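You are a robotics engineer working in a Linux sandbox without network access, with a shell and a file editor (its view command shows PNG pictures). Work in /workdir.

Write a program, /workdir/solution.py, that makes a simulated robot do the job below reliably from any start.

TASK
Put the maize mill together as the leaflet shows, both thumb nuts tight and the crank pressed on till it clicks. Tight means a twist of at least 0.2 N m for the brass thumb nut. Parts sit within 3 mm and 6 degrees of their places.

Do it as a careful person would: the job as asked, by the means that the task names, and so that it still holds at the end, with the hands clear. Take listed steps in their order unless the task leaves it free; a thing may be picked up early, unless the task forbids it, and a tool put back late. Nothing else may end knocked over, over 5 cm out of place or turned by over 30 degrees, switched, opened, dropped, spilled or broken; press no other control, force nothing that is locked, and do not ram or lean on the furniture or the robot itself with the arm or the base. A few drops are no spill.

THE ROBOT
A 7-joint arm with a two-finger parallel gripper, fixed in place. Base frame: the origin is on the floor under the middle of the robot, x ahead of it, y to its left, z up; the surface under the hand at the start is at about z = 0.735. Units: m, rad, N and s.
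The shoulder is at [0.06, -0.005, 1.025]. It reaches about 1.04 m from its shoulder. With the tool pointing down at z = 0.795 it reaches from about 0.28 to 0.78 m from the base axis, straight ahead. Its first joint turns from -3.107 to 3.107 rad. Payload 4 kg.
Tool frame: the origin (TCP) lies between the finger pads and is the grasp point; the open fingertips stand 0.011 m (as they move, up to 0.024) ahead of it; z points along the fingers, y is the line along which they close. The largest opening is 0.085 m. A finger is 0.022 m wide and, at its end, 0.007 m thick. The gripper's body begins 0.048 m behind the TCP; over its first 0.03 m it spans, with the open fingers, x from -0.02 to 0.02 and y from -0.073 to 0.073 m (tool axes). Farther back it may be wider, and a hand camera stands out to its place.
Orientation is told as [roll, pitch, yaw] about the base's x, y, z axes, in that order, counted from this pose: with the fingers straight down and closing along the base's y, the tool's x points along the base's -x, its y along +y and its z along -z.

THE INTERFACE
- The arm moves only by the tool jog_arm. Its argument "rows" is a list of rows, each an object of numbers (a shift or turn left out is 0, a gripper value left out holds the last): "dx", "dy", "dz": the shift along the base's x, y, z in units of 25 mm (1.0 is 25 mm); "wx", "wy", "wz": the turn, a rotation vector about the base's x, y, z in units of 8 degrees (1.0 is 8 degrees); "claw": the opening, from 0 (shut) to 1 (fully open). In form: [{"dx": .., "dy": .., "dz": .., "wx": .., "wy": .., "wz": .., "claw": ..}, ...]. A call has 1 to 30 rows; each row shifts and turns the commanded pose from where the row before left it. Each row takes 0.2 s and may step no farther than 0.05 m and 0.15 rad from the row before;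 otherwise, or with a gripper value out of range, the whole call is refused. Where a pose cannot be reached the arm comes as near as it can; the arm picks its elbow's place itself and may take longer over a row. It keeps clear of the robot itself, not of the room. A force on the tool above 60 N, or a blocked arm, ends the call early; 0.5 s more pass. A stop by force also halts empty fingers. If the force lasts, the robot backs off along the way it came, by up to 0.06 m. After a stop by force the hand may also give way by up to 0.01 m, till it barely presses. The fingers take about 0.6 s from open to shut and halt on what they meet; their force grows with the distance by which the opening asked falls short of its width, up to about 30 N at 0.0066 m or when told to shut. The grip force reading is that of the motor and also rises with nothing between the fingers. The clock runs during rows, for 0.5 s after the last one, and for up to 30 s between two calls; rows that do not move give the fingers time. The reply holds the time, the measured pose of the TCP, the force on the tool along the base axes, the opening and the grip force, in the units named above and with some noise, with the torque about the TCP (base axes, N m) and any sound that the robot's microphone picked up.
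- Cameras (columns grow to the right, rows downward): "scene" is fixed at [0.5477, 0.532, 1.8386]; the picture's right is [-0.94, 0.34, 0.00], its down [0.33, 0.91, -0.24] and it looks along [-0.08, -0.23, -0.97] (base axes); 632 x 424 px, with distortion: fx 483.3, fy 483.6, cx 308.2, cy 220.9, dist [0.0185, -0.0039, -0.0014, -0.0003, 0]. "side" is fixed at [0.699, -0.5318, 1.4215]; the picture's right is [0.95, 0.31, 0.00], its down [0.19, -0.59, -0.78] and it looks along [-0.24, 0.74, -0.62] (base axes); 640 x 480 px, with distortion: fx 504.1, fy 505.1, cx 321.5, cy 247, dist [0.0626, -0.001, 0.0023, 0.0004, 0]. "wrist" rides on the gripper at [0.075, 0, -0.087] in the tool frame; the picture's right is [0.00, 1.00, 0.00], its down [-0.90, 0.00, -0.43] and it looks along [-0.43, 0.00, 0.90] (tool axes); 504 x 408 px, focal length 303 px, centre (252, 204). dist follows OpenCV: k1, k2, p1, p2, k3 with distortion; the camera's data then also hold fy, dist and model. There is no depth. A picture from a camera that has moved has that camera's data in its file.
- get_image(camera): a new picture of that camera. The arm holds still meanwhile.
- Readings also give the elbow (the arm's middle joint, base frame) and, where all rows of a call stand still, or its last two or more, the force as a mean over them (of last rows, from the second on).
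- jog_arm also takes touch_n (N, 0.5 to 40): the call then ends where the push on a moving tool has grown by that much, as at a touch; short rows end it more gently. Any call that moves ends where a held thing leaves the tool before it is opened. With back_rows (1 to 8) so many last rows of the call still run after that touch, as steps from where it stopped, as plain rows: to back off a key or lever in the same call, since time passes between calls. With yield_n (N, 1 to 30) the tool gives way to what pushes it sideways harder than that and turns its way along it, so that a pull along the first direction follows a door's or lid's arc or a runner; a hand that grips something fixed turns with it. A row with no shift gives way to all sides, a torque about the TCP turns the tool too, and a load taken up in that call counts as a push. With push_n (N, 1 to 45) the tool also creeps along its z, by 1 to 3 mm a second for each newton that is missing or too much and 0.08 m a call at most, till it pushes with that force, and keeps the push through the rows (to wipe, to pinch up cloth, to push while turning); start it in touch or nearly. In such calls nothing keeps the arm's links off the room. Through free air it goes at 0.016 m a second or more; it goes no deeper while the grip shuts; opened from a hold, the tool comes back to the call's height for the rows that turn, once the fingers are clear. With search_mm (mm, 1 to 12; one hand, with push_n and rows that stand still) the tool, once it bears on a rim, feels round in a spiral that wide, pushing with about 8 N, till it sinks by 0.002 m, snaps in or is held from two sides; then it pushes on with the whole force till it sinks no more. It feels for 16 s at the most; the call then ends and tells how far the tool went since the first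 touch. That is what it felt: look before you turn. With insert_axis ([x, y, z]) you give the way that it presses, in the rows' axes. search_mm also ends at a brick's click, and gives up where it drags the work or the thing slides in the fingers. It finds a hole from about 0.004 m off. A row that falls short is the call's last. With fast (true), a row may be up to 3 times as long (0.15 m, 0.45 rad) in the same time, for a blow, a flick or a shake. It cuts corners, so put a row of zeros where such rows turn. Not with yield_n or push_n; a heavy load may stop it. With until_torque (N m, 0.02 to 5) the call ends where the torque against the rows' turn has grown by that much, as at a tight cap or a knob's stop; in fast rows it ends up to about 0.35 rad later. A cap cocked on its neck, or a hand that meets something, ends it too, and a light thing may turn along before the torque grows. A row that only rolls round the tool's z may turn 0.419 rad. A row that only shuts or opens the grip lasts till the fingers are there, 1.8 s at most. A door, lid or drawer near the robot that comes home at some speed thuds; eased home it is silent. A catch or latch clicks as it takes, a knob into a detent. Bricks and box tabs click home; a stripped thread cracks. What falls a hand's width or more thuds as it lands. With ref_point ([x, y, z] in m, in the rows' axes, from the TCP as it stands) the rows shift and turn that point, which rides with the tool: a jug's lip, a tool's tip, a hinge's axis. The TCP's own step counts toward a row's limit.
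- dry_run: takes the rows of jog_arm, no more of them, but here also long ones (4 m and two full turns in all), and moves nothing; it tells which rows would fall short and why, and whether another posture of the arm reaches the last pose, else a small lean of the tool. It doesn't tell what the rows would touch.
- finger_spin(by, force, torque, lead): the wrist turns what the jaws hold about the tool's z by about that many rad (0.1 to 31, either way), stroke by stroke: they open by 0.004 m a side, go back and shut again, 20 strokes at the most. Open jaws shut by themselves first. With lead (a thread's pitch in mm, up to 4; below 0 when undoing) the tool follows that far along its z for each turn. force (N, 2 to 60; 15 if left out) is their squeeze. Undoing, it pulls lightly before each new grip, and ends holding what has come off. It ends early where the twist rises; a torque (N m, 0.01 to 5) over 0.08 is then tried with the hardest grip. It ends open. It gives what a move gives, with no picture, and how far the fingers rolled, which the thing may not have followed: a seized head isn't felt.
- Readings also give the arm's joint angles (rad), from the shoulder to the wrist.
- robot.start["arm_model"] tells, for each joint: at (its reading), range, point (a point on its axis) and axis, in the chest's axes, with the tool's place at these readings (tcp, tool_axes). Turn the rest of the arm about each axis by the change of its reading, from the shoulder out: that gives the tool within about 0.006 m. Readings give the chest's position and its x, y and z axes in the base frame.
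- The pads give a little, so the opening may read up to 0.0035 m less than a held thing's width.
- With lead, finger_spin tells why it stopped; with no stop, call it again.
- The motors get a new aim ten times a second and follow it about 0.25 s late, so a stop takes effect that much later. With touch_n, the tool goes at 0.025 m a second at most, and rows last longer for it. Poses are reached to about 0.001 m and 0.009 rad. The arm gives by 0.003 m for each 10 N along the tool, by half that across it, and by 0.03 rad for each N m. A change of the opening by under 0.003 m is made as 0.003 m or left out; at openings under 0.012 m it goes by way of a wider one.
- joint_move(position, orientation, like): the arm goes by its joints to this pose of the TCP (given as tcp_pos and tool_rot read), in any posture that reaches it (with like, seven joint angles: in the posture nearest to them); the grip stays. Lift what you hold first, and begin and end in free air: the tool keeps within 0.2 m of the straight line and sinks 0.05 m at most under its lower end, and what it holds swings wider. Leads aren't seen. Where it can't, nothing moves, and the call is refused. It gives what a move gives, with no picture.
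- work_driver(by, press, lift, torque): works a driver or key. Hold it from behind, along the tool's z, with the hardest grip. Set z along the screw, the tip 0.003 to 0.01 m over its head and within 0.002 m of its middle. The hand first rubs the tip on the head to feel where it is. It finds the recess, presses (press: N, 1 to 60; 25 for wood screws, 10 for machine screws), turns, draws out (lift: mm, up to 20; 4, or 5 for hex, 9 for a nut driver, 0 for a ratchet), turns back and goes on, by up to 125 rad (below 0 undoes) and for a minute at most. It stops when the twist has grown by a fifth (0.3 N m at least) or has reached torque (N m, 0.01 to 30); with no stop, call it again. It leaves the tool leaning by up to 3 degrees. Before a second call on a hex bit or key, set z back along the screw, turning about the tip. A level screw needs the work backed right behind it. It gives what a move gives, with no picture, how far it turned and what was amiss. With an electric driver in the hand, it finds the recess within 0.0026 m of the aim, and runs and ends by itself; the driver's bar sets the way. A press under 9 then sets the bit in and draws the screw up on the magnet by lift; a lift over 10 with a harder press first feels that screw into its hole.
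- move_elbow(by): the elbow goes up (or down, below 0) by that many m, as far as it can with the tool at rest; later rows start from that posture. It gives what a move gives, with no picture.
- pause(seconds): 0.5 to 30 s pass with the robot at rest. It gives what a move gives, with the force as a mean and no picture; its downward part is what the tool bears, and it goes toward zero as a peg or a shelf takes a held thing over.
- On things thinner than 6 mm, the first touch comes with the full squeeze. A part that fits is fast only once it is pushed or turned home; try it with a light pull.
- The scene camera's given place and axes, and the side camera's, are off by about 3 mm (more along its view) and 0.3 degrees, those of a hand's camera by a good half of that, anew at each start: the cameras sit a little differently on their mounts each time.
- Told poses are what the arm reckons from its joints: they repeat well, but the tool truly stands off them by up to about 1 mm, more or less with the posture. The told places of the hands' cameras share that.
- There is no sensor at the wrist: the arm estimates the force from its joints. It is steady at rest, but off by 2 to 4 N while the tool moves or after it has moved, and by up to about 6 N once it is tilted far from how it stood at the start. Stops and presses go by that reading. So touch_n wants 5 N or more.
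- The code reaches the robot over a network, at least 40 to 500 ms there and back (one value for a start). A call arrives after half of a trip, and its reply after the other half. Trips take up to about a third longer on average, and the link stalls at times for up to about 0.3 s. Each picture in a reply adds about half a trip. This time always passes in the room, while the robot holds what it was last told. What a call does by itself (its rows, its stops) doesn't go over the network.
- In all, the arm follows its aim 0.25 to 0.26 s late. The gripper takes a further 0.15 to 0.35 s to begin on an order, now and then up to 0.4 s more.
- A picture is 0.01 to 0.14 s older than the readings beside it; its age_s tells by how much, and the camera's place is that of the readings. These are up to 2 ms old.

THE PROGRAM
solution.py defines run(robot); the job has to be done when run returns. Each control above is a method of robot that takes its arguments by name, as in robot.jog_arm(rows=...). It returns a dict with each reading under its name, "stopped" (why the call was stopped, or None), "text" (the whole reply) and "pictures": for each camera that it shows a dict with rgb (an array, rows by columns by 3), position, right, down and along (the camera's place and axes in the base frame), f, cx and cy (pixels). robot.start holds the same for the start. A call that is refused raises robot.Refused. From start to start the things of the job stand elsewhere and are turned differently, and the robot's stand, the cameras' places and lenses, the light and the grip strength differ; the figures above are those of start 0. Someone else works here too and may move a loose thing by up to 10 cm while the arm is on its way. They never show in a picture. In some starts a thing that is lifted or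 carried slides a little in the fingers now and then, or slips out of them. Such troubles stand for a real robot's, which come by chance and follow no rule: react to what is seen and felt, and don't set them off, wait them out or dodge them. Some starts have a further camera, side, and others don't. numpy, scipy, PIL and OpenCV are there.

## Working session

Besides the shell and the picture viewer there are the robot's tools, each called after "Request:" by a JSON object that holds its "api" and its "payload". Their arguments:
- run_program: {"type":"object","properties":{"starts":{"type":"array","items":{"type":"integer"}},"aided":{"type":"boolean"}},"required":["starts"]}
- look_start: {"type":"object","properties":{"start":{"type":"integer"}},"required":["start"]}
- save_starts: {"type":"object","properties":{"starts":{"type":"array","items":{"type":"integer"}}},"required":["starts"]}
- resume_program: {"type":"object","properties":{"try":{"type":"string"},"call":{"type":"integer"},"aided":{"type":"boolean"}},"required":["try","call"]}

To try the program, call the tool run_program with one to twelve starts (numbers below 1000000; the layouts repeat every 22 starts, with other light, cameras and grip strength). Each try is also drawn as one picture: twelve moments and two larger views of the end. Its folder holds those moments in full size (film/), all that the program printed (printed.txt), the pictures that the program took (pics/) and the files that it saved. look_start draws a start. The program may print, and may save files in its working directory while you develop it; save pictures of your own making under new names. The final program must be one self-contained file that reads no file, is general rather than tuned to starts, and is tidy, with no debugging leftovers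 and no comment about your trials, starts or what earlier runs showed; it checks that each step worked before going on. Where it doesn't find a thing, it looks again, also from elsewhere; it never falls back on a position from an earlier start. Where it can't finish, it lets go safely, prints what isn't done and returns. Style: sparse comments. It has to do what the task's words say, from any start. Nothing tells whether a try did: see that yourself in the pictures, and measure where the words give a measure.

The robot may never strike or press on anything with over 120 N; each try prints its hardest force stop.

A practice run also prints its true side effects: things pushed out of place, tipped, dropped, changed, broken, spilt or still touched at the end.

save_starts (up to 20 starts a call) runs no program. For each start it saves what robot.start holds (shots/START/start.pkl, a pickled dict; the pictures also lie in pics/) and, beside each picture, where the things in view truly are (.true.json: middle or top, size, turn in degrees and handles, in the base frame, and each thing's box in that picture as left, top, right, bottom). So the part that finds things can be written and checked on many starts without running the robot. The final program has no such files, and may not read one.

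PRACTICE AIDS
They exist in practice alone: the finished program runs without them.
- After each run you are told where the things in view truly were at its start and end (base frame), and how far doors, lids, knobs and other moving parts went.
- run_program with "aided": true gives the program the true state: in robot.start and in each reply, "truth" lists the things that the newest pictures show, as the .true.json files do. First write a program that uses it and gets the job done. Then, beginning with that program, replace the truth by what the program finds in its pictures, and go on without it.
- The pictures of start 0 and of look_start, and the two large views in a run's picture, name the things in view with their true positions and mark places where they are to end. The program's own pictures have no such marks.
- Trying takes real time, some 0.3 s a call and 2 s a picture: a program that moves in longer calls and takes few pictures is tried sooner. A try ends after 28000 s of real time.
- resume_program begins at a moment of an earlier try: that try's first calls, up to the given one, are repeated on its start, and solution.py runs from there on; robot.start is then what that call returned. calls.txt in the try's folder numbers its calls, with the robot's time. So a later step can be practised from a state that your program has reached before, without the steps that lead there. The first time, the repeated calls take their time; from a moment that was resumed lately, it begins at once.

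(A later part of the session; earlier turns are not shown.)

View /workdir/v/m0.png

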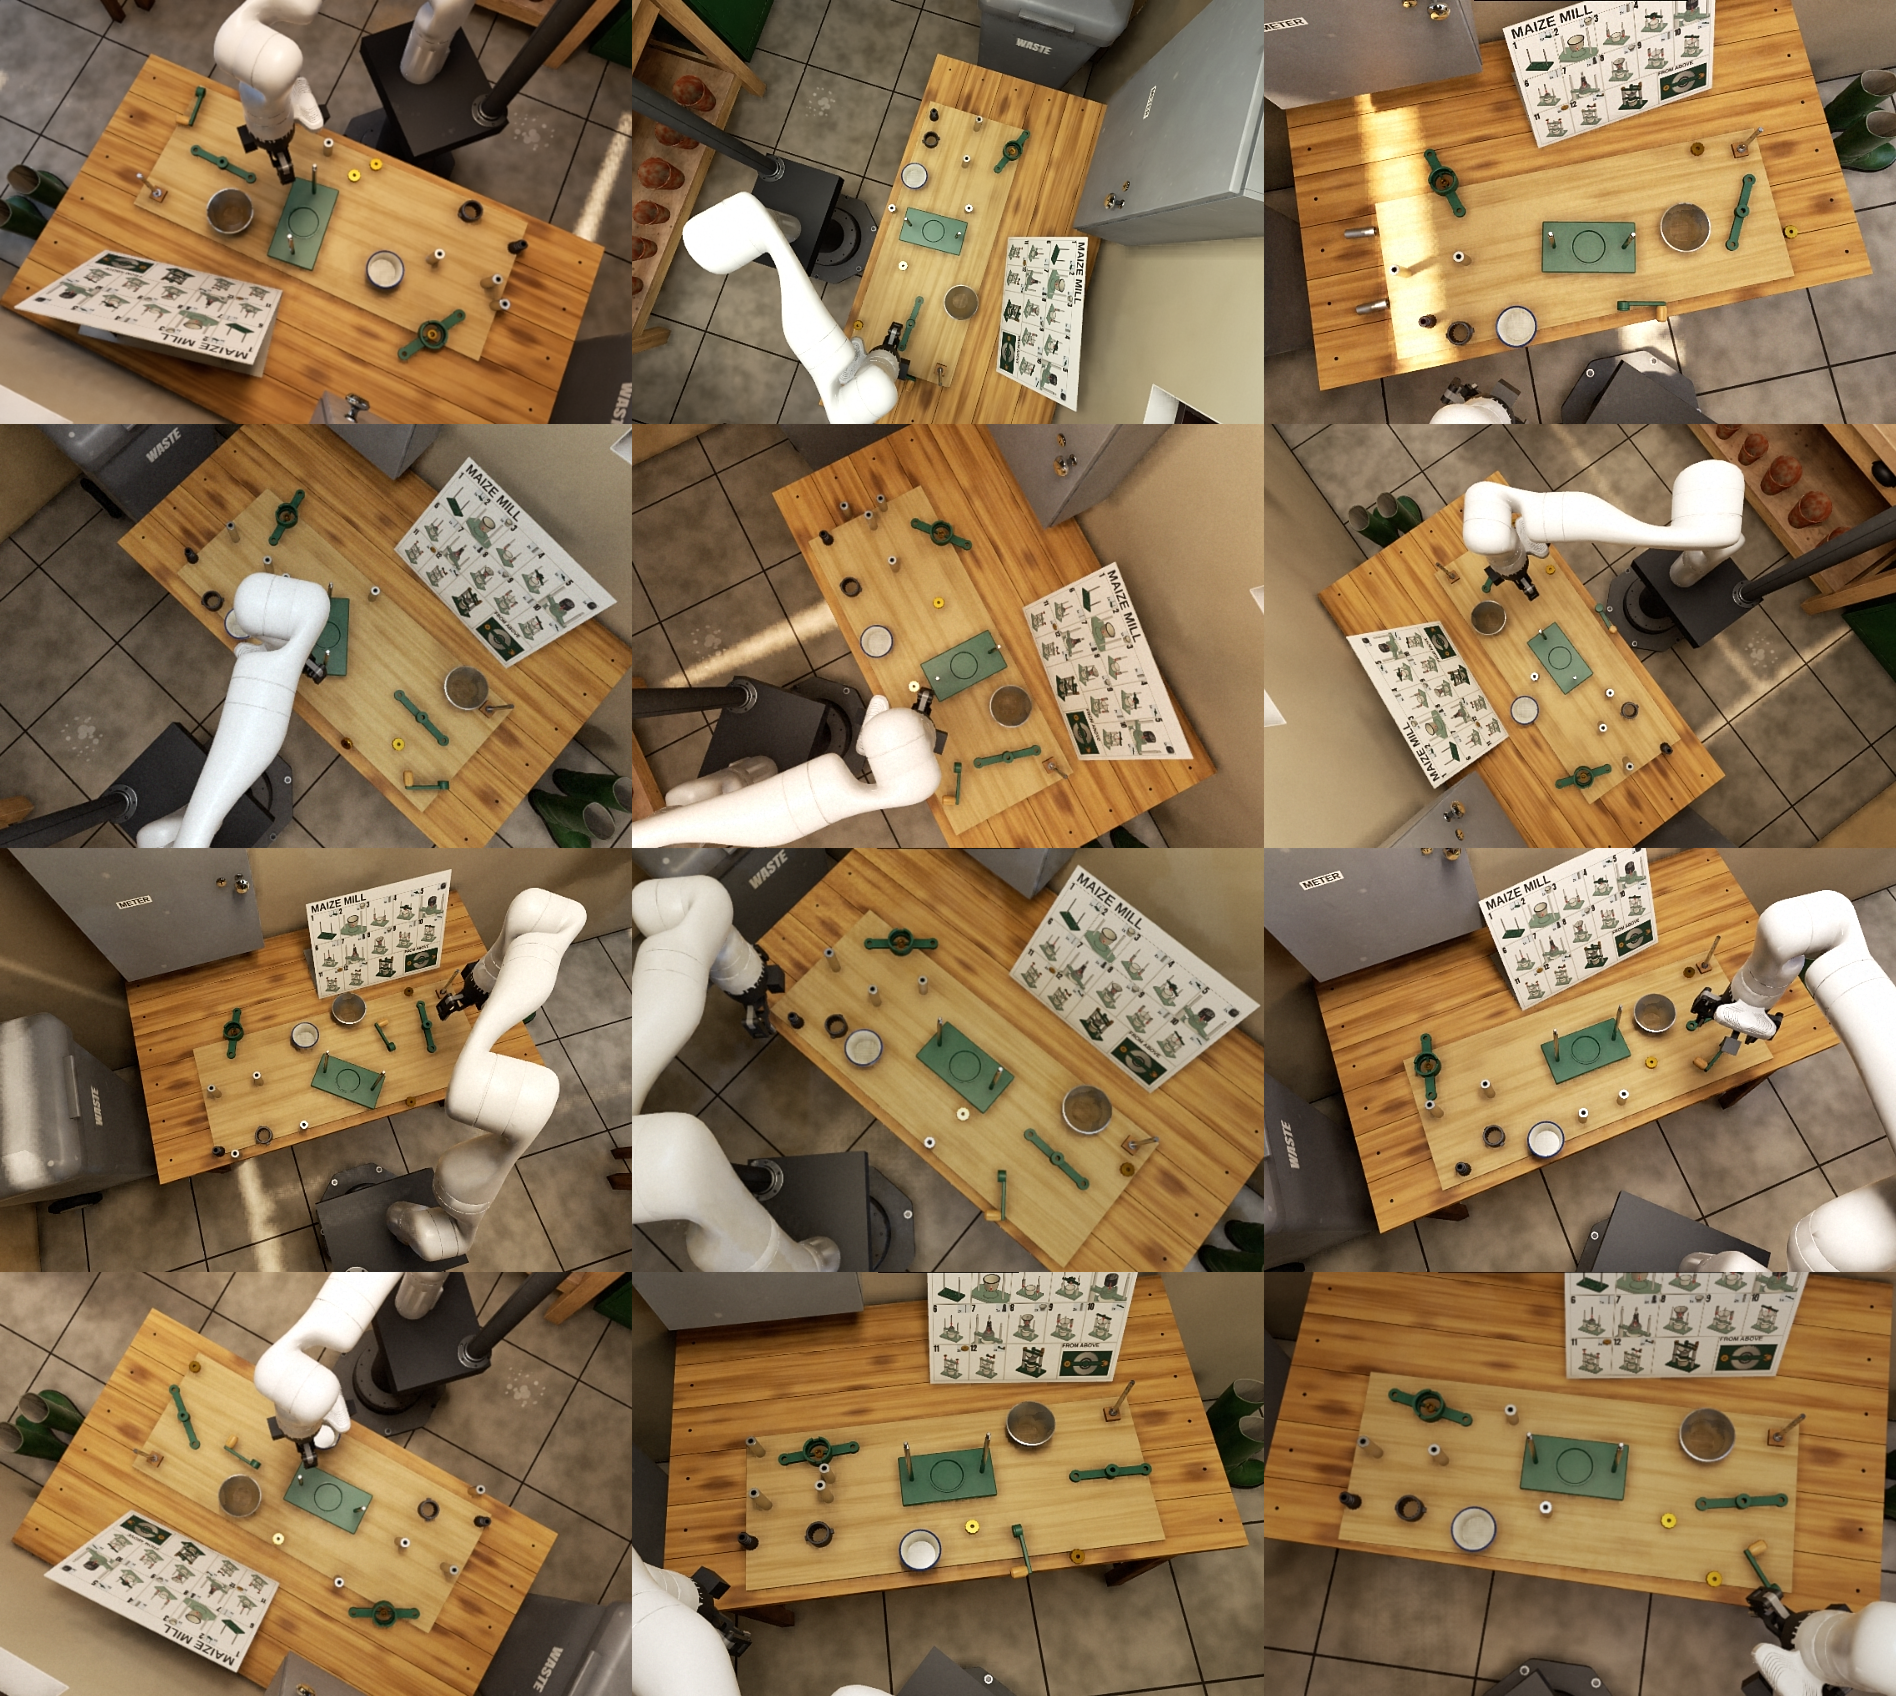

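View /workdir/v/m1.png

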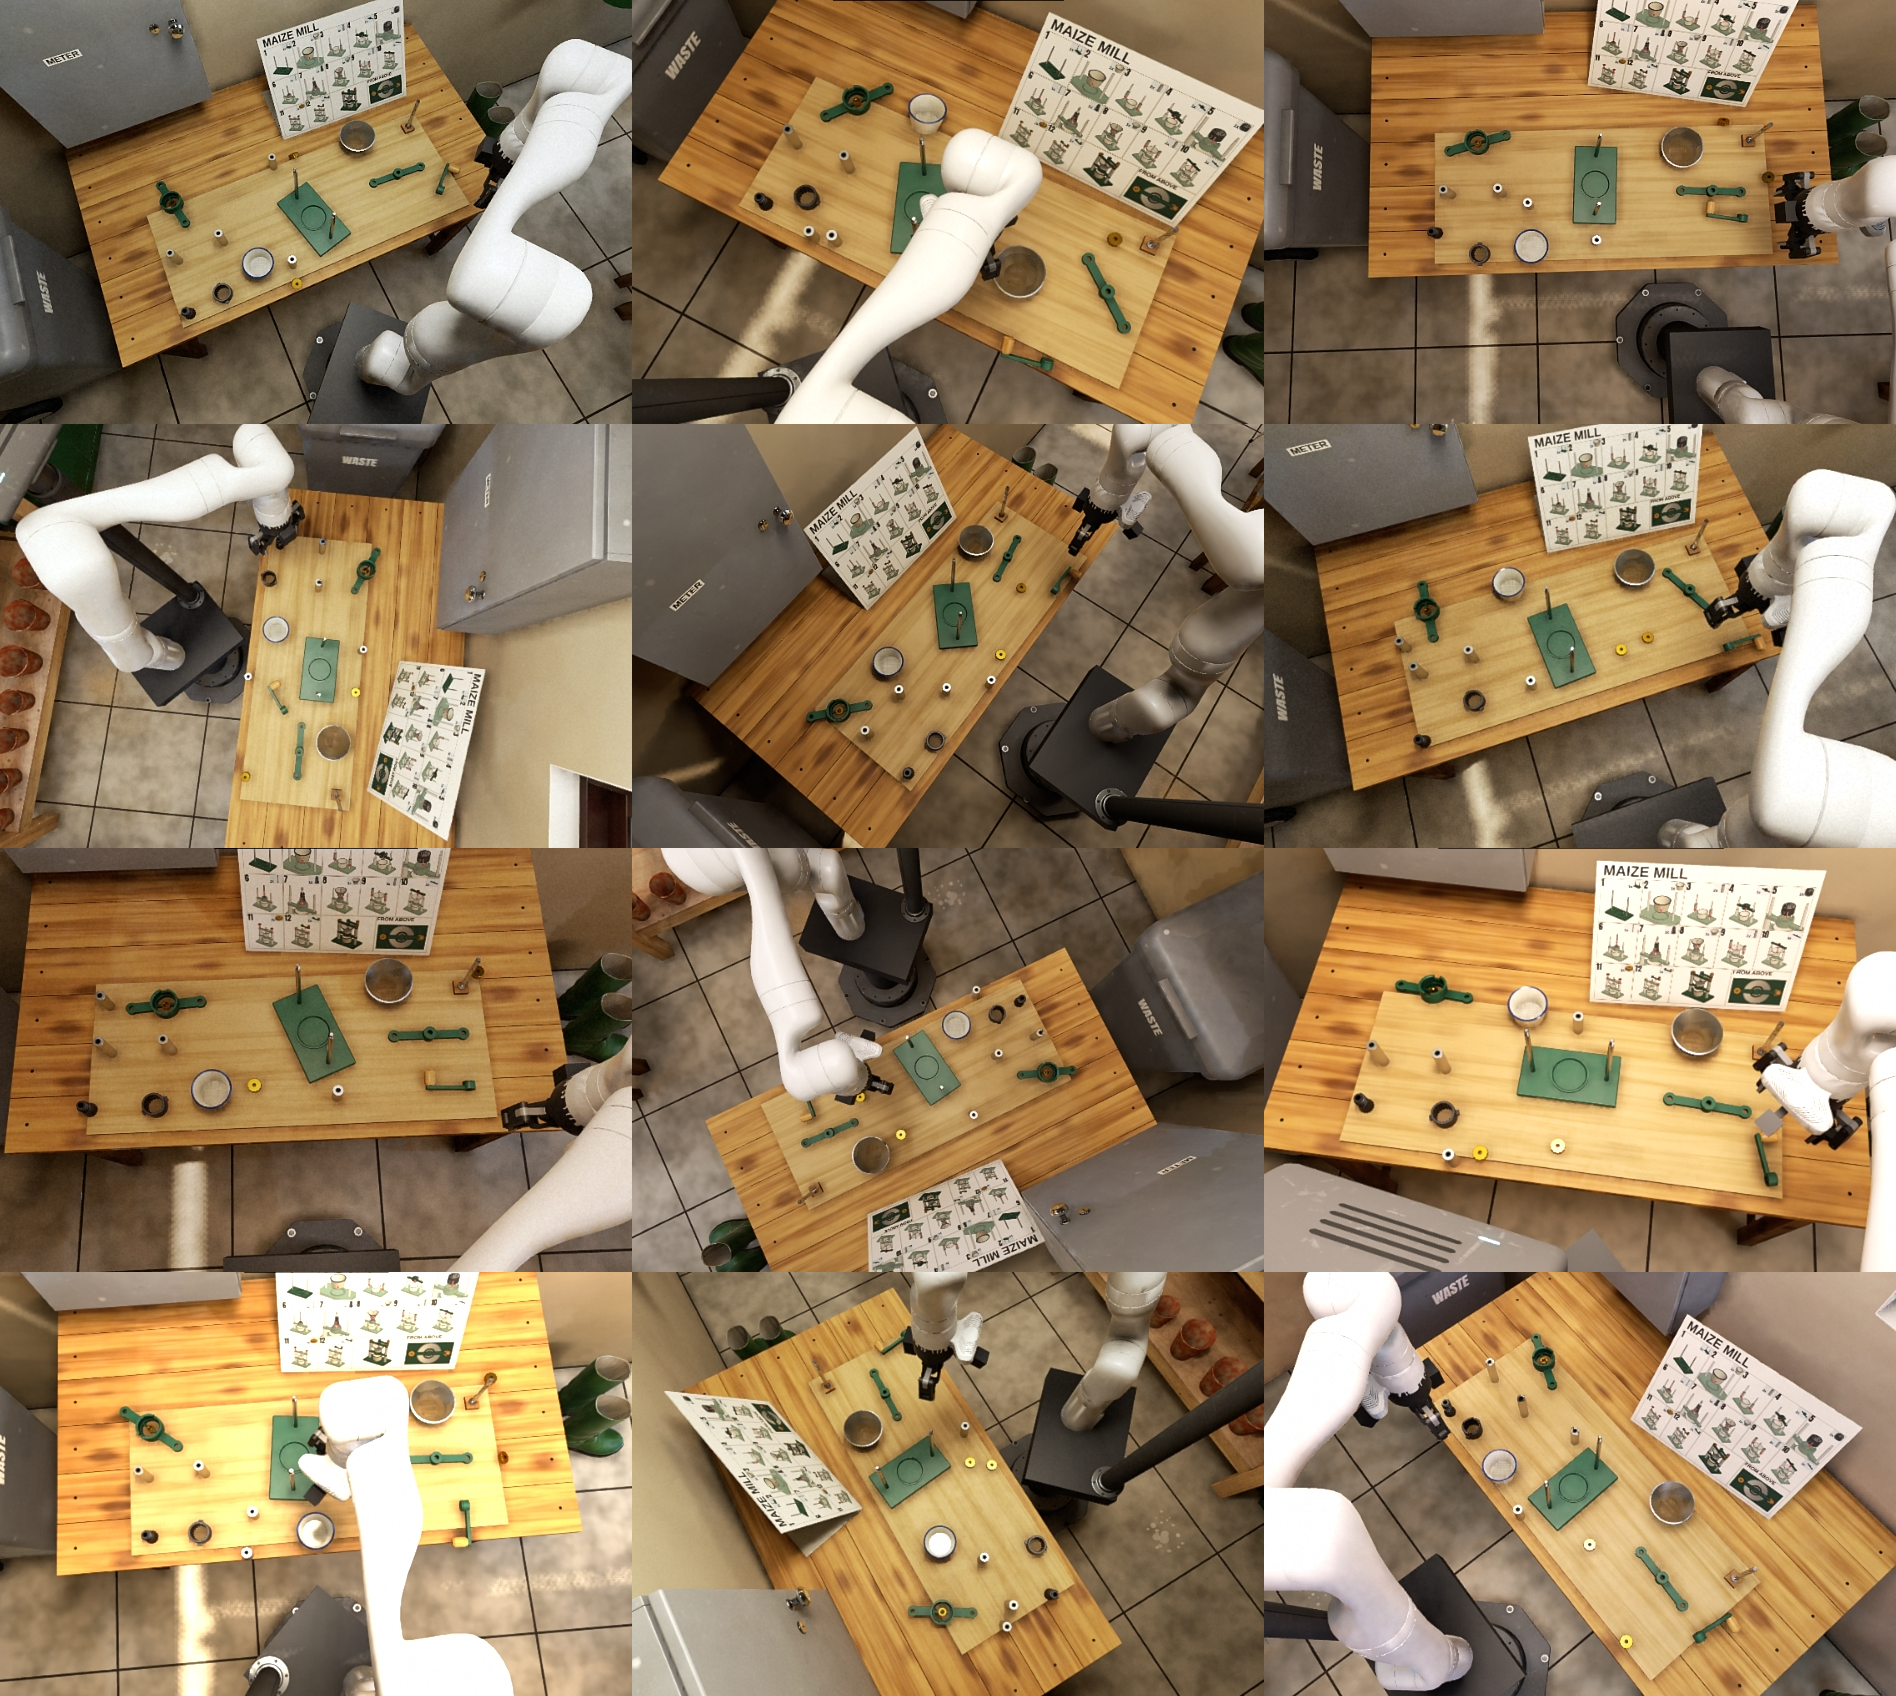

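```bash
cd /workdir; cat > geo.py <<'E'
import numpy as np, cv2, json, pickle
from scipy.spatial.transform import Rotation as Rot
def K(c):
    return np.array([[c['f'],0,c['cx']],[0,c.get('fy',c['f']),c['cy']],[0,0,1.]]), np.array(c.get('dist',[0]*5),float)
def axes(c): return np.array([c['right'],c['down'],c['along']],float)
def proj(c,P):
    P=np.asarray(P,float).reshape(-1,3); q=(P-np.array(c['position']))@axes(c).T
    k,d=K(c); return cv2.projectPoints(q,np.zeros(3),np.zeros(3),k,d)[0].reshape(-1,2)
def ray(c,uv):
    k,d=K(c); u=cv2.undistortPoints(np.asarray(uv,float).reshape(-1,1,2),k,d).reshape(-1,2)
    return np.c_[u,np.ones(len(u))]@axes(c)
def onz(c,uv,z):
    r=ray(c,uv); p=np.array(c['position']); return p+r*((z-p[2])/r[:,2])[:,None]
def tri(cs,uvs):
    A=np.zeros((3,3));b=np.zeros(3)
    for c,uv in zip(cs,uvs):
        r=ray(c,uv)[0]; r/=np.linalg.norm(r); M=np.eye(3)-np.outer(r,r); A+=M;b+=M@np.array(c['position'])
    return np.linalg.solve(A,b)
E
python3 -c "
from geo import *
d=pickle.load(open('shots/0/start.pkl','rb'))['pictures']
sc,si=d['scene'],d['side']
for a,b in [((706/2.5,727/2.5),(380+70/5,90+688/5)),((265/2.5,626/2.5),(380+938/5,90+1235/5)),((634/2.5,912/2.5),(380+376/5,90+50/5))]:
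    print(tri([sc,si],[a,b]))
print(onz(sc,[(376/2.5,135/2.5),(1511/2.5,617/2.5),(0,765/2.5)],0.735))
"
cat > solution.py <<'E'
import numpy as np, time
from scipy.spatial.transform import Rotation as Rot
R0=np.diag([-1.,1,-1])
def pose(r): return np.array(r['tcp_pos']), Rot.from_euler('xyz',r['tool_rot']).as_matrix()@R0
class A:
    def __init__(s,robot): s.r=robot; s.last=robot.start
    def go(s,p,R,claw=None,step=0.04):
        p0,Ra=pose(s.last); d=np.array(p)-p0; w=Rot.from_matrix(R@Ra.T).as_rotvec()
        n=int(max(np.ceil(np.linalg.norm(d)/step),np.ceil(np.linalg.norm(w)/0.14),1))
        row=dict(zip(['dx','dy','dz','wx','wy','wz'],map(float,np.r_[d/n/0.025,w/n/np.radians(8)])))
        if claw is not None: row['claw']=claw
        while n>0:
            t=time.time(); s.last=s.r.jog_arm(rows=[row]*min(n,30)); n-=30
        p1,Rb=pose(s.last)
        print('go',np.round(p,4),'err',np.round(p1-p,4),np.round(Rot.from_matrix(R@Rb.T).as_rotvec(),4),s.last['stopped'],list(s.last.get('pictures',{})),round(time.time()-t,2),s.last['clock'],s.last['joint angles'])
def Rz(a): return Rot.from_euler('z',a).as_matrix()
def campose(target,az,el,dist):
    al=np.array([np.cos(az)*np.cos(el),np.sin(az)*np.cos(el),-np.sin(el)])
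    R=Rz(az)@Rot.from_euler('y',-(np.pi/2-el-np.arcsin(0.43))).as_matrix()@R0
    return np.array(target)-al*dist-R@np.array([0.075,0,-0.087]),R
def run(robot):
    a=A(robot)
    print(robot.start.keys()); print(robot.start['truth'])
    a.go([0.49,0.2,1.1],R0)
    print(a.last['text'])
    print(robot.dry_run(rows=[dict(dx=20,dy=0)]))
    L0=np.array([0.507,0.425,0.74]); L1=np.array([0.80,0.27,0.74])
E
cat shots/0/pics/000_wrist.true.json | head -c 1500
```

```text
[0.56847608 0.40988783 0.73195351]
[0.92311185 0.18238959 0.73123152]
[0.64925307 0.53879309 0.99380302]
[[ 0.68592359 -0.27349313  0.735     ]
 [-0.16662652  0.56635132  0.735     ]
 [ 1.17101088  0.22714362  0.735     ]]
{"time_s": 0.0, "things": [{"name": "mill foot", "centre": [0.471, 0.282, 0.843], "size": [0.2, 0.11, 0.197], "yaw": -129.0, "tilt": 0, "foot_top_z": [0.744, 0.941], "box": [220, 0, 475, 242]}, {"name": "enamel meal cup", "centre": [0.342, 0.45, 0.769], "size": [0.08, 0.08, 0.051], "yaw": -60.0, "tilt": 0, "foot_top_z": [0.744, 0.795], "box": [477, 0, 504, 12]}, {"name": "mill chamber", "centre": [0.292, 0.614, 0.758], "size": [0.174, 0.058, 0.028], "yaw": -167.0, "tilt": 0, "foot_top_z": [0.744, 0.772]}, {"name": "grinding ring", "centre": [0.1, 0.39, 0.759], "size": [0.046, 0.059, 0.03], "yaw": 88.0, "tilt": 0, "foot_top_z": [0.744, 0.774]}, {"name": "mill spindle", "centre": [0.768, 0.098, 0.813], "size": [0.018, 0.018, 0.138], "yaw": -45.0, "tilt": 0, "foot_top_z": [0.744, 0.882], "box": [154, 308, 187, 399]}, {"name": "grinding cone", "centre": [0.037, 0.502, 0.769], "size": [0.028, 0.028, 0.05], "yaw": -25.0, "tilt": 0, "foot_top_z": [0.744, 0.794]}, {"name": "mill hopper", "centre": [0.619, 0.21, 0.772], "size": [0.1, 0.1, 0.057], "yaw": -45.0, "tilt": 0, "foot_top_z": [0.744, 0.801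], "box": [211, 205, 299, 282]}, {"name": "mill bridge", "centre": [0.602, 0.079, 0.755], "size": [0.174, 0.026, 0.022], "yaw": -48.0, "tilt": 0, "foot_top_z": [0.744, 0.766], "box": [109, 167, 205, 250]}, {"name": "short mill pillar", "centre": [0.356, 0.136, 0.775], "size": [0.02, 0.02, 0.062], "yaw": -60.0, "tilt": 0, "foot_top_z": [0.744, 0.806]}, {"name": "long mill pillar", "centre": [
```

```bash
cd /workdir; python3 - <<'E'
s=open('solution.py').read()
s=s[:s.index("    L0=")]+'''    L0=np.array([0.568,0.410,0.733]); u=np.array([0.923,0.182,0.733])-L0; v=np.array([0.649,0.539,0.994])-L0
    az=np.radians(57)
    for fv,el in((0.78,32),(0.5,36),(0.25,50)):
        for fu in (0.2,0.5,0.8):
            p,R=campose(L0+fu*u+fv*v,az,np.radians(el),0.17)
            a.go(p+[0,0,0.0],R)
            robot.get_image(camera='wrist')
        a.go(p+[-0.03,-0.05,0.12],R)
        p,R=campose(L0+0.2*u+fv*v,az,np.radians(el),0.17)
        a.go(p+[-0.03,-0.05,0.12],R)
    a.go([0.45,0.2,1.05],R0)
    T=robot.start['truth']
    T=T['things'] if isinstance(T,dict) else T
    for n in ['crank','bridge','hopper','spindle','nut','short','cup','chamber','ring','cone','foot']:
        t=[x for x in T if n in x['name']][0]; c=np.array(t['centre'])
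        az0=np.arctan2(c[1],c[0])
        if n=='foot': c[2]=0.9
        for az,el in ((az0,85),(az0,60),(az0+1.2,55),(az0-1.2,55)):
            if n=='spindle': c[2]=0.87
            p,R=campose(c,az,np.radians(el),0.17 if n!='foot' else 0.2)
            p0,Ra=pose(a.last)
            if el==85:
                a.go([p0[0],p0[1],1.02],Ra)
                a.go([p[0],p[1],1.02],R)
            else:
                a.go([p0[0],p0[1],max(p0[2],0.88)],Ra)
                a.go([p[0],p[1],max(p[2],0.88)],R)
            print(n,az,el)
            a.go(p,R)
            robot.get_image(camera='wrist')
'''
s=s.replace("    print(robot.dry_run(rows=[dict(dx=20,dy=0)]))\n","    print(robot.dry_run(rows=[dict(dx=20,dy=0)])['text'])\n")
s=s.replace("a.go([0.49,0.2,1.1],R0)","a.go([0.49,0.2,1.1],R0,claw=1)")
open('solution.py','w').write(s)
E
```

```text
(no output)
```

Request:
{"api": "run_program", "payload": {"starts": [0], "aided": true}}

```text
start 0: the program ran to its end; ended at 268 s after 203 calls; force stops 0; side effects: none; picture: runs/003_start0/film.png
truly, at the start (base frame, m): mill foot middle [0.471, 0.282, 0.843], turned -129.0 degrees; enamel meal cup middle [0.342, 0.45, 0.769], turned -60.0 degrees; mill chamber middle [0.292, 0.614, 0.758], turned -167.0 degrees; grinding ring middle [0.1, 0.39, 0.759], turned 88.0 degrees; mill spindle middle [0.768, 0.098, 0.813], turned -45.0 degrees; grinding cone middle [0.037, 0.502, 0.769], turned -25.0 degrees; mill hopper middle [0.619, 0.21, 0.772], turned -45.0 degrees; mill bridge middle [0.602, 0.079, 0.755], turned -48.0 degrees; short mill pillar middle [0.356, 0.136, 0.775], turned -60.0 degrees; long mill pillar middle [0.228, 0.461, 0.785], turned -45.0 degrees; short mill pillar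 middle [0.136, 0.605, 0.775], turned -92.0 degrees; long mill pillar middle [0.135, 0.553, 0.785], turned -45.0 degrees; mill crank middle [0.63, -0.09, 0.756], turned 53.0 degrees; brass thumb nut middle [0.319, 0.215, 0.751], turned 139.0 degrees; brass thumb nut middle [0.261, 0.207, 0.751], turned 48.0 degrees; mill parts board middle [0.406, 0.279, 0.745], turned -45.0 degrees
truly, at the end (base frame, m): mill foot middle [0.471, 0.282, 0.843], turned -129.0 degrees; enamel meal cup middle [0.342, 0.45, 0.769], turned -60.0 degrees; mill chamber middle [0.292, 0.614, 0.758], turned -167.0 degrees; grinding ring middle [0.1, 0.39, 0.759], turned 88.0 degrees; mill spindle middle [0.768, 0.098, 0.813], turned -45.0 degrees; grinding cone middle [0.037, 0.502, 0.769], turned -25.0 degrees; mill hopper middle [0.619, 0.21, 0.772], turned -45.0 degrees; mill bridge middle [0.602, 0.079, 0.755], turned -48.0 degrees; short mill pillar middle [0.356, 0.136, 0.775], turned -60.0 degrees; long mill pillar middle [0.228, 0.461, 0.785], turned -45.0 degrees; short mill pillar middle [0.136, 0.605, 0.775], turned -92.0 degrees; long mill pillar middle [0.135, 0.553, 0.785], turned -45.0 degrees; mill crank middle [0.63, -0.09, 0.756], turned 53.0 degrees; brass thumb nut middle [0.319, 0.215, 0.751], turned 139.0 degrees; brass thumb nut middle [0.261, 0.207, 0.751], turned 48.0 degrees; mill parts board middle [0.406, 0.279, 0.745], turned -45.0 degrees
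truly, parts that move: meter cupboard door turns from 0 (shut) to 105 (open) degrees: 0 at the start, 0 to 0 on the way, 0 at the end
0.0005  0.0431] [0.0117 0.0063 0.1691] None [] 0.88 240.8 [1.004, 1.66, -2.201, 1.653, 1.628, 2.051, 3.063]
go [0.0434 0.4976 0.88  ] err [ 0.0008 -0.0002  0.0003] [-0.001   0.002   0.0023] None [] 0.95 241.9 [0.991, 1.639, -2.176, 1.649, 1.607, 2.025, 3.061]
go [0.0283 0.4993 0.88  ] err [-0.0005  0.0001  0.0001] [-0.003  -0.0003  0.0017] None [] 3.86 245.8 [1.073, 1.211, -1.574, 1.58, 1.332, 1.688, 0.791]
cone 0.2972241808140661 55
go [0.0283 0.4993 0.8349] err [ 0.     -0.0003 -0.0003] [-0.0002  0.0006  0.0002] None [] 1.23 247.0 [1.072, 1.278, -1.527, 1.627, 1.396, 1.634, 0.756]
go [0.0283 0.499  1.02  ] err [-0.0002  0.      0.0008] [-0.0019 -0.0006 -0.0003] None [] 1.9 249.1 [1.094, 0.909, -1.518, 1.332, 1.058, 1.765, 1.016]
go [0.4902 0.2935 1.02  ] err [-0.0007  0.0008 -0.001 ] [ 0.0014 -0.0024 -0.0015] None [] 3.58 252.6 [0.325, 0.997, -1.028, 0.684, 0.672, 2.053, 2.735]
foot 0.5394822934222108 85
go [0.4902 0.2935 0.9915] err [ 0.0006 -0.      0.0002] [ 0.0038 -0.0009 -0.0026] None [] 1.52 253.5 [0.298, 1.012, -1.025, 0.763, 0.672, 1.981, 2.716]
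go [0.4908 0.2935 0.9917] err [0. 0. 0.] [-0.0002  0.0022 -0.0004] None [] 0.97 254.6 [0.298, 1.012, -1.026, 0.764, 0.672, 1.979, 2.716]
go [0.4552 0.2726 0.9924] err [-0.0003 -0.0007 -0.0005] [-0.0042  0.0032  0.0053] None [] 1.64 256.1 [-0.072, 0.675, -1.192, 1.522, 0.682, 1.309, 2.498]
foot 0.5394822934222108 60
go [0.4552 0.2726 0.9924] err [0.0002 0.0009 0.0009] [ 0.0006 -0.0009 -0.0035] None [] 0.8 256.9 [-0.065, 0.679, -1.192, 1.508, 0.682, 1.323, 2.506]
go [0.4554 0.2735 0.9933] err [ 0.0002 -0.0001 -0.0003] [-0.0005  0.0009  0.002 ] None [] 0.91 258.0 [-0.065, 0.679, -1.19, 1.51, 0.682, 1.321, 2.506]
go [0.4754 0.256  0.9905] err [-0.0056  0.0035 -0.0001] [ 0.0166 -0.0042  0.2467] None [] 2.61 260.5 [-0.052, 1.389, -2.201, 1.511, 1.396, 2.049, 3.06]
foot 1.7394822934222107 55
go [0.4754 0.256  0.9905] err [-0.0069  0.0032 -0.0005] [ 0.0185 -0.0021  0.247 ] None [] 0.83 261.4 [-0.054, 1.388, -2.199, 1.517, 1.393, 2.049, 3.054]
go [0.4685 0.2592 0.99  ] err [0.     0.0001 0.    ] [-0.0002 -0.002  -0.0003] None [] 0.91 262.5 [-0.054, 1.388, -2.197, 1.517, 1.393, 2.049, 3.054]
go [0.4502 0.2982 0.9905] err [ 0.0012 -0.0008 -0.0001] [ 0.0056  0.004  -0.0042] None [] 3.79 266.4 [0.084, 0.942, -1.52, 1.435, 1.084, 1.71, 0.983]
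foot -0.6605177065777892 55
go [0.4502 0.2982 0.9905] err [-0.0004  0.0004 -0.0002] [-0.0064 -0.0018  0.0018] None [] 1.7 267.2 [0.077, 0.942, -1.525, 1.438, 1.077, 1.702, 0.976]
```

```bash
cd /workdir; ls runs/003_start0 runs/003_start0/pics | head -40; head -c 5000 runs/003_start0/printed.txt; head -20 runs/003_start0/calls.txt | cut -c1-200
```

```text
runs/003_start0:
calls.txt
film
film.png
pics
printed.txt
solution.py

runs/003_start0/pics:
000_scene.json
000_scene.png
000_side.json
000_side.png
000_wrist.json
000_wrist.png
004_wrist.json
004_wrist.png
007_wrist.json
007_wrist.png
009_wrist.json
009_wrist.png
014_wrist.json
014_wrist.png
016_wrist.json
016_wrist.png
018_wrist.json
018_wrist.png
023_wrist.json
023_wrist.png
025_wrist.json
025_wrist.png
027_wrist.json
027_wrist.png
036_wrist.json
036_wrist.png
040_wrist.json
040_wrist.png
045_wrist.json
045_wrist.png
050_wrist.json
dict_keys(['stopped', 'text', 'clock', 'tcp_pos', 'tool_rot', 'force', 'ft_torque', 'finger_gap', 'grasp_force', 'joint angles', 'elbow', 'chest position', 'chest axes', 'truth', 'pictures', 'arm_model'])
[{'name': 'mill foot', 'centre': [0.471, 0.282, 0.843], 'size': [0.2, 0.11, 0.197], 'yaw': -129.0, 'tilt': 0, 'foot_top_z': [0.744, 0.941]}, {'name': 'enamel meal cup', 'centre': [0.342, 0.45, 0.769], 'size': [0.08, 0.08, 0.051], 'yaw': -60.0, 'tilt': 0, 'foot_top_z': [0.744, 0.795]}, {'name': 'mill chamber', 'centre': [0.292, 0.614, 0.758], 'size': [0.174, 0.058, 0.028], 'yaw': -167.0, 'tilt': 0, 'foot_top_z': [0.744, 0.772]}, {'name': 'grinding ring', 'centre': [0.1, 0.39, 0.759], 'size': [0.046, 0.059, 0.03], 'yaw': 88.0, 'tilt': 0, 'foot_top_z': [0.744, 0.774]}, {'name': 'mill spindle', 'centre': [0.768, 0.098, 0.813], 'size': [0.018, 0.018, 0.138], 'yaw': -45.0, 'tilt': 0, 'foot_top_z':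 [0.744, 0.882]}, {'name': 'grinding cone', 'centre': [0.037, 0.502, 0.769], 'size': [0.028, 0.028, 0.05], 'yaw': -25.0, 'tilt': 0, 'foot_top_z': [0.744, 0.794]}, {'name': 'mill hopper', 'centre': [0.619, 0.21, 0.772], 'size': [0.1, 0.1, 0.057], 'yaw': -45.0, 'tilt': 0, 'foot_top_z': [0.744, 0.801]}, {'name': 'mill bridge', 'centre': [0.602, 0.079, 0.755], 'size': [0.174, 0.026, 0.022], 'yaw': -48.0, 'tilt': 0, 'foot_top_z': [0.744, 0.766]}, {'name': 'short mill pillar', 'centre': [0.356, 0.136, 0.775], 'size': [0.02, 0.02, 0.062], 'yaw': -60.0, 'tilt': 0, 'foot_top_z': [0.744, 0.806]}, {'name': 'long mill pillar', 'centre': [0.228, 0.461, 0.785], 'size': [0.02, 0.02, 0.082], 'yaw': -45.0, 'tilt': 0, 'foot_top_z': [0.744, 0.826]}, {'name': 'short mill pillar', 'centre': [0.136, 0.605, 0.775], 'size': [0.02, 0.02, 0.062], 'yaw': -92.0, 'tilt': 0, 'foot_top_z': [0.744, 0.806]}, {'name': 'long mill pillar', 'centre': [0.135, 0.553, 0.785], 'size': [0.02, 0.02, 0.082], 'yaw': -45.0, 'tilt': 0, 'foot_top_z': [0.744, 0.826]}, {'name': 'mill crank', 'centre': [0.63, -0.09, 0.756], 'size': [0.106, 0.026, 0.042], 'yaw': 53.0, 'tilt': 90, 'foot_top_z': [0.742, 0.77]}, {'name': 'brass thumb nut', 'centre': [0.319, 0.215, 0.751], 'size': [0.027, 0.027, 0.014], 'yaw': 139.0, 'tilt': 0, 'foot_top_z': [0.744, 0.758]}, {'name': 'brass thumb nut', 'centre': [0.261, 0.207, 0.751], 'size': [0.027, 0.027, 0.014], 'yaw': 48.0, 'tilt': 0, 'foot_top_z': [0.744, 0.758]}, {'name': 'mill parts board', 'centre': [0.406, 0.279, 0.745], 'size': [0.86, 0.34, 0.019], 'yaw': -45.0, 'tilt': 0, 'foot_top_z': [0.735, 0.754]}]
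go [0.49 0.2  1.1 ] err [-0.0002 -0.0004  0.0002] [0.    0.002 0.   ] None [] 1.42 1.4 [0.075, 0.452, -0.616, 1.182, 0.255, 1.58, 2.503]
clock: 1.4
tcp_pos: [0.4898, 0.1996, 1.1002]
tool_rot: [0.0, -0.002, 0.0]
force: [0.4, 0.7, 0.5]
ft_torque: [-0.03, 0.1, -0.03]
finger_gap: 0.0852
grasp_force: 0.1
joint angles: [0.075, 0.452, -0.616, 1.182, 0.255, 1.58, 2.503]
elbow: [0.2411, 0.007, 1.405]
joints allow a turn about the tool's z of: [5.934, -1.047]
chest position: [-0.0002, 0.0001, 1.0249]
chest axes: [[1.0, 0.0, 0.0], [0.0, 1.0, 0.0], [0.0, 0.0, 1.0]]
would fall short: row 1 (row 1: joint 6 at its end (1 is at the shoulder); short by 0.338 m and 0.0 rad; no clear posture reaches the last pose from here)
go [0.6836 0.4364 0.9937] err [0.0004 0.0003 0.0005] [ 0.0032 -0.0021 -0.0012] None [] 3.06 4.7 [0.103, 1.199, -1.564, 0.935, 1.306, 1.222, 3.065]
go [0.7901 0.368  0.9937] err [-0.0961  0.0614 -0.0002] [ 0.0006 -0.0024  0.0038] None [] 1.73 6.5 [0.12, 1.325, -1.857, 0.913, 1.588, 1.382, 3.063]
go [0.8966 0.2996 0.9937] err [-2.022e-01  1.283e-01 -1.000e-04] [-0.0003 -0.0018  0.0038] None [] 1.05 7.6 [0.12, 1.333, -1.881, 0.915, 1.609, 1.395, 3.063]
go [0.8666 0.2496 1.1137] err [-0.1711  0.1782 -0.1206] [ 0.0006 -0.0024  0.0048] None [] 1.04 8.7 [0.122, 1.333, -1.88, 0.909, 1.609, 1.395, 3.067]
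go [0.6536 0.3864 1.1137] err [-0.0003 -0.0009  0.0005] [-0.001   0.0007  0.0048] None [] 1.52 10.2 [0.072, 1.154, -1.979, 0.901, 1.517, 1.571, 3.054]
go [0.6631 0.4037 0.9228] err [0.0006 0.0001 0.0002] [-0.0016  0.0031 -0.0012] None [] 1.64 11.9 [0.037, 1.426, -1.848, 1.141, 1.651, 1.391, 2.944]
go [0.7696 0.3353 0.9228] err [-0.073   0.0465 -0.    ] [-0.0018 -0.0009 -0.0031] None [] 1.14 13.2 [0.021, 1.424, -1.845, 1.037, 1.62, 1.382, 3.065]
go [0.8761 0.2669 0.9228] err [-0.1785  0.1149 -0.0006] [-0.0009  0.0006 -0.0022] None [] 1.08 14.3 [0.021, 1.424, -1.843, 1.035, 1.62, 1.381, 3.067]
go [0.8461 0.2169 1.0428] err [-0.1478  0.1633 -0.1194] [-0.0025  0.0016 -0.0022] None [] 1.16 15.4 [0.019, 1.422, -1.845, 1.033, 1.618, 1.382, 3.07]
go [0.6331 0.3537 1.0428] err [-0.0003 -0.0002 -0.0003] [0.0032 0.0031 0.0092] None [] 1.81 16.9 [-0.045, 1.225, -1.92, 1.15, 1.484, 1.532, 2.939]
go [0.6512 0.3842 0.8631] err [ 0.0002 -0.0004  0.0002] [-0.0022 -0.0009 -0.0027] None [] 1.61 18.5 [0.136, 1.426, -1.724, 0.956, 1.564, 1.525, 3.033]
go [0.7577 0.3158 0.8631] err [-0.0979  0.0631 -0.0001] [-0.0024 -0.0031 -0.0052] None [] 1.05 19.6 [0.136, 1.41 1.4 s jog_arm
2 1.5 s dry_run
3 4.7 s jog_arm
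4 4.8 s get_image
5 6.5 s jog_arm
6 6.7 s get_image
7 7.6 s jog_arm
8 7.8 s get_image
9 8.7 s jog_arm
10 10.2 s jog_arm
11 11.9 s jog_arm
12 12.0 s get_image
13 13.2 s jog_arm
14 13.3 s get_image
15 14.3 s jog_arm
16 14.4 s get_image
17 15.4 s jog_arm
18 16.9 s jog_arm
19 18.5 s jog_arm
20 18.7 s get_image
```

View /workdir/runs/003_start0/film.png

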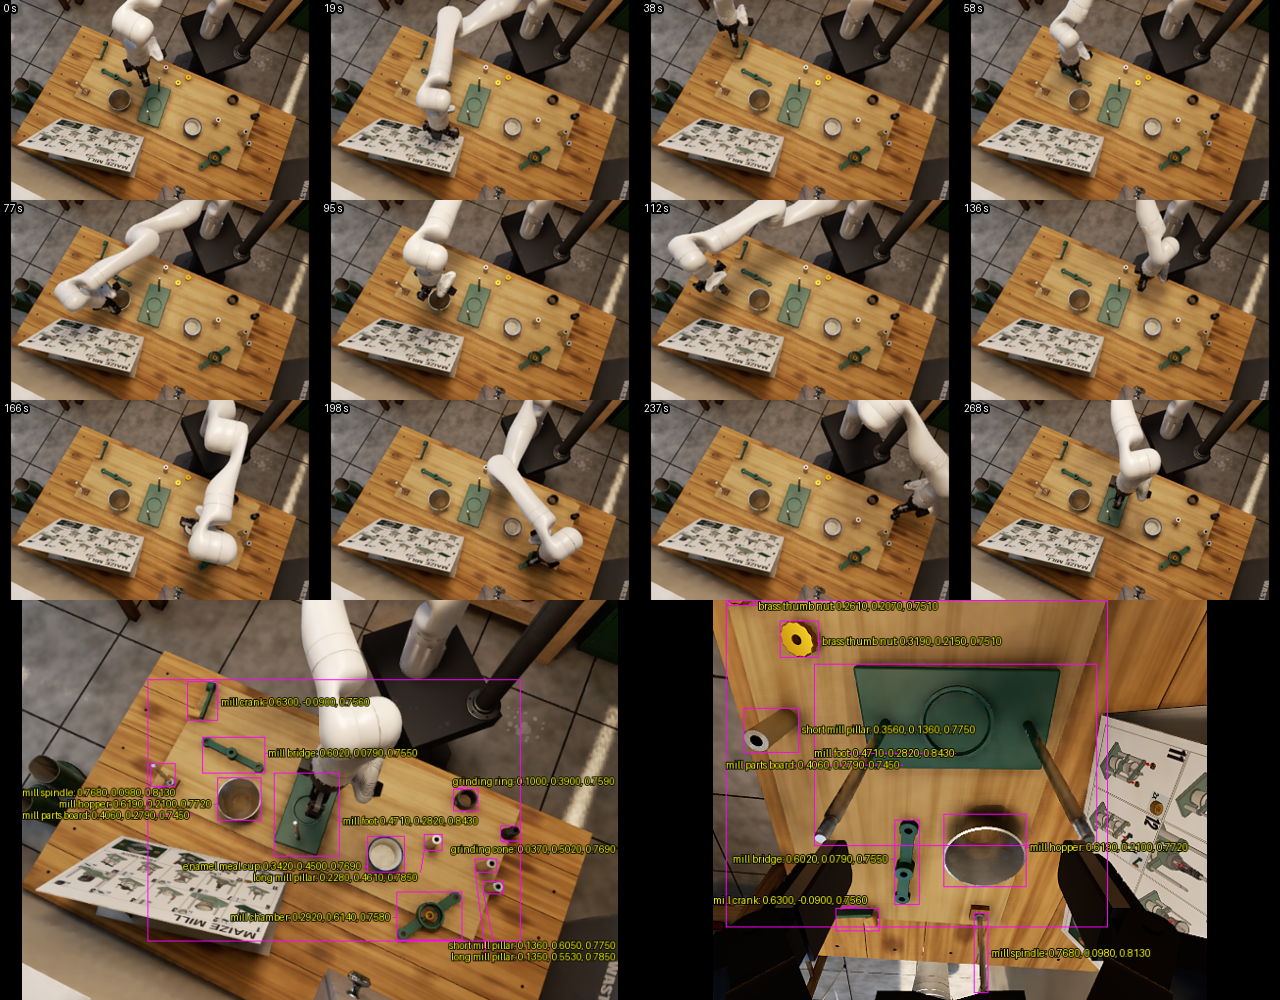

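```bash
cd /workdir; cat > mont.py <<'E'
import sys,glob
from PIL import Image, ImageDraw
def mont(files,out,cols=3,scale=1,crop=None):
    ims=[]
    for f in files:
        im=Image.open(f).convert('RGB')
        if crop: im=im.crop(crop)
        im=im.resize((int(im.width*scale),int(im.height*scale)),Image.LANCZOS)
        ImageDraw.Draw(im).text((3,3),f.split('/')[-1],fill=(255,0,255)); ims.append(im)
    w=max(i.width for i in ims);h=max(i.height for i in ims)
    W=Image.new('RGB',(w*cols,h*((len(ims)+cols-1)//cols)))
    for i,im in enumerate(ims): W.paste(im,(w*(i%cols),h*(i//cols)))
    W.save(out)
E
python3 -c "
from mont import *
f=sorted(glob.glob('runs/003_start0/pics/*_wrist.png'))[1:]
print([x[-13:-10] for x in f])
mont([f[0],f[3],f[4],f[7]],'v/a.png',2,1.8)
mont(f[9:25],'v/b.png',4,1.9,(132,84,372,324))
mont(f[25:41],'v/c.png',4,1.9,(132,84,372,324))
mont(f[41:],'v/d.png',4,1.9,(132,84,372,324))
"
```

```text
['004', '007', '009', '014', '016', '018', '023', '025', '027', '036', '040', '045', '050', '055', '060', '065', '070', '075', '080', '084', '089', '095', '099', '104', '109', '114', '118', '123', '128', '132', '137', '141', '146', '151', '155', '160', '164', '169', '173', '178', '182', '187', '191', '195', '200', '204', '208', '213', '217', '222', '226', '230', '235']
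```

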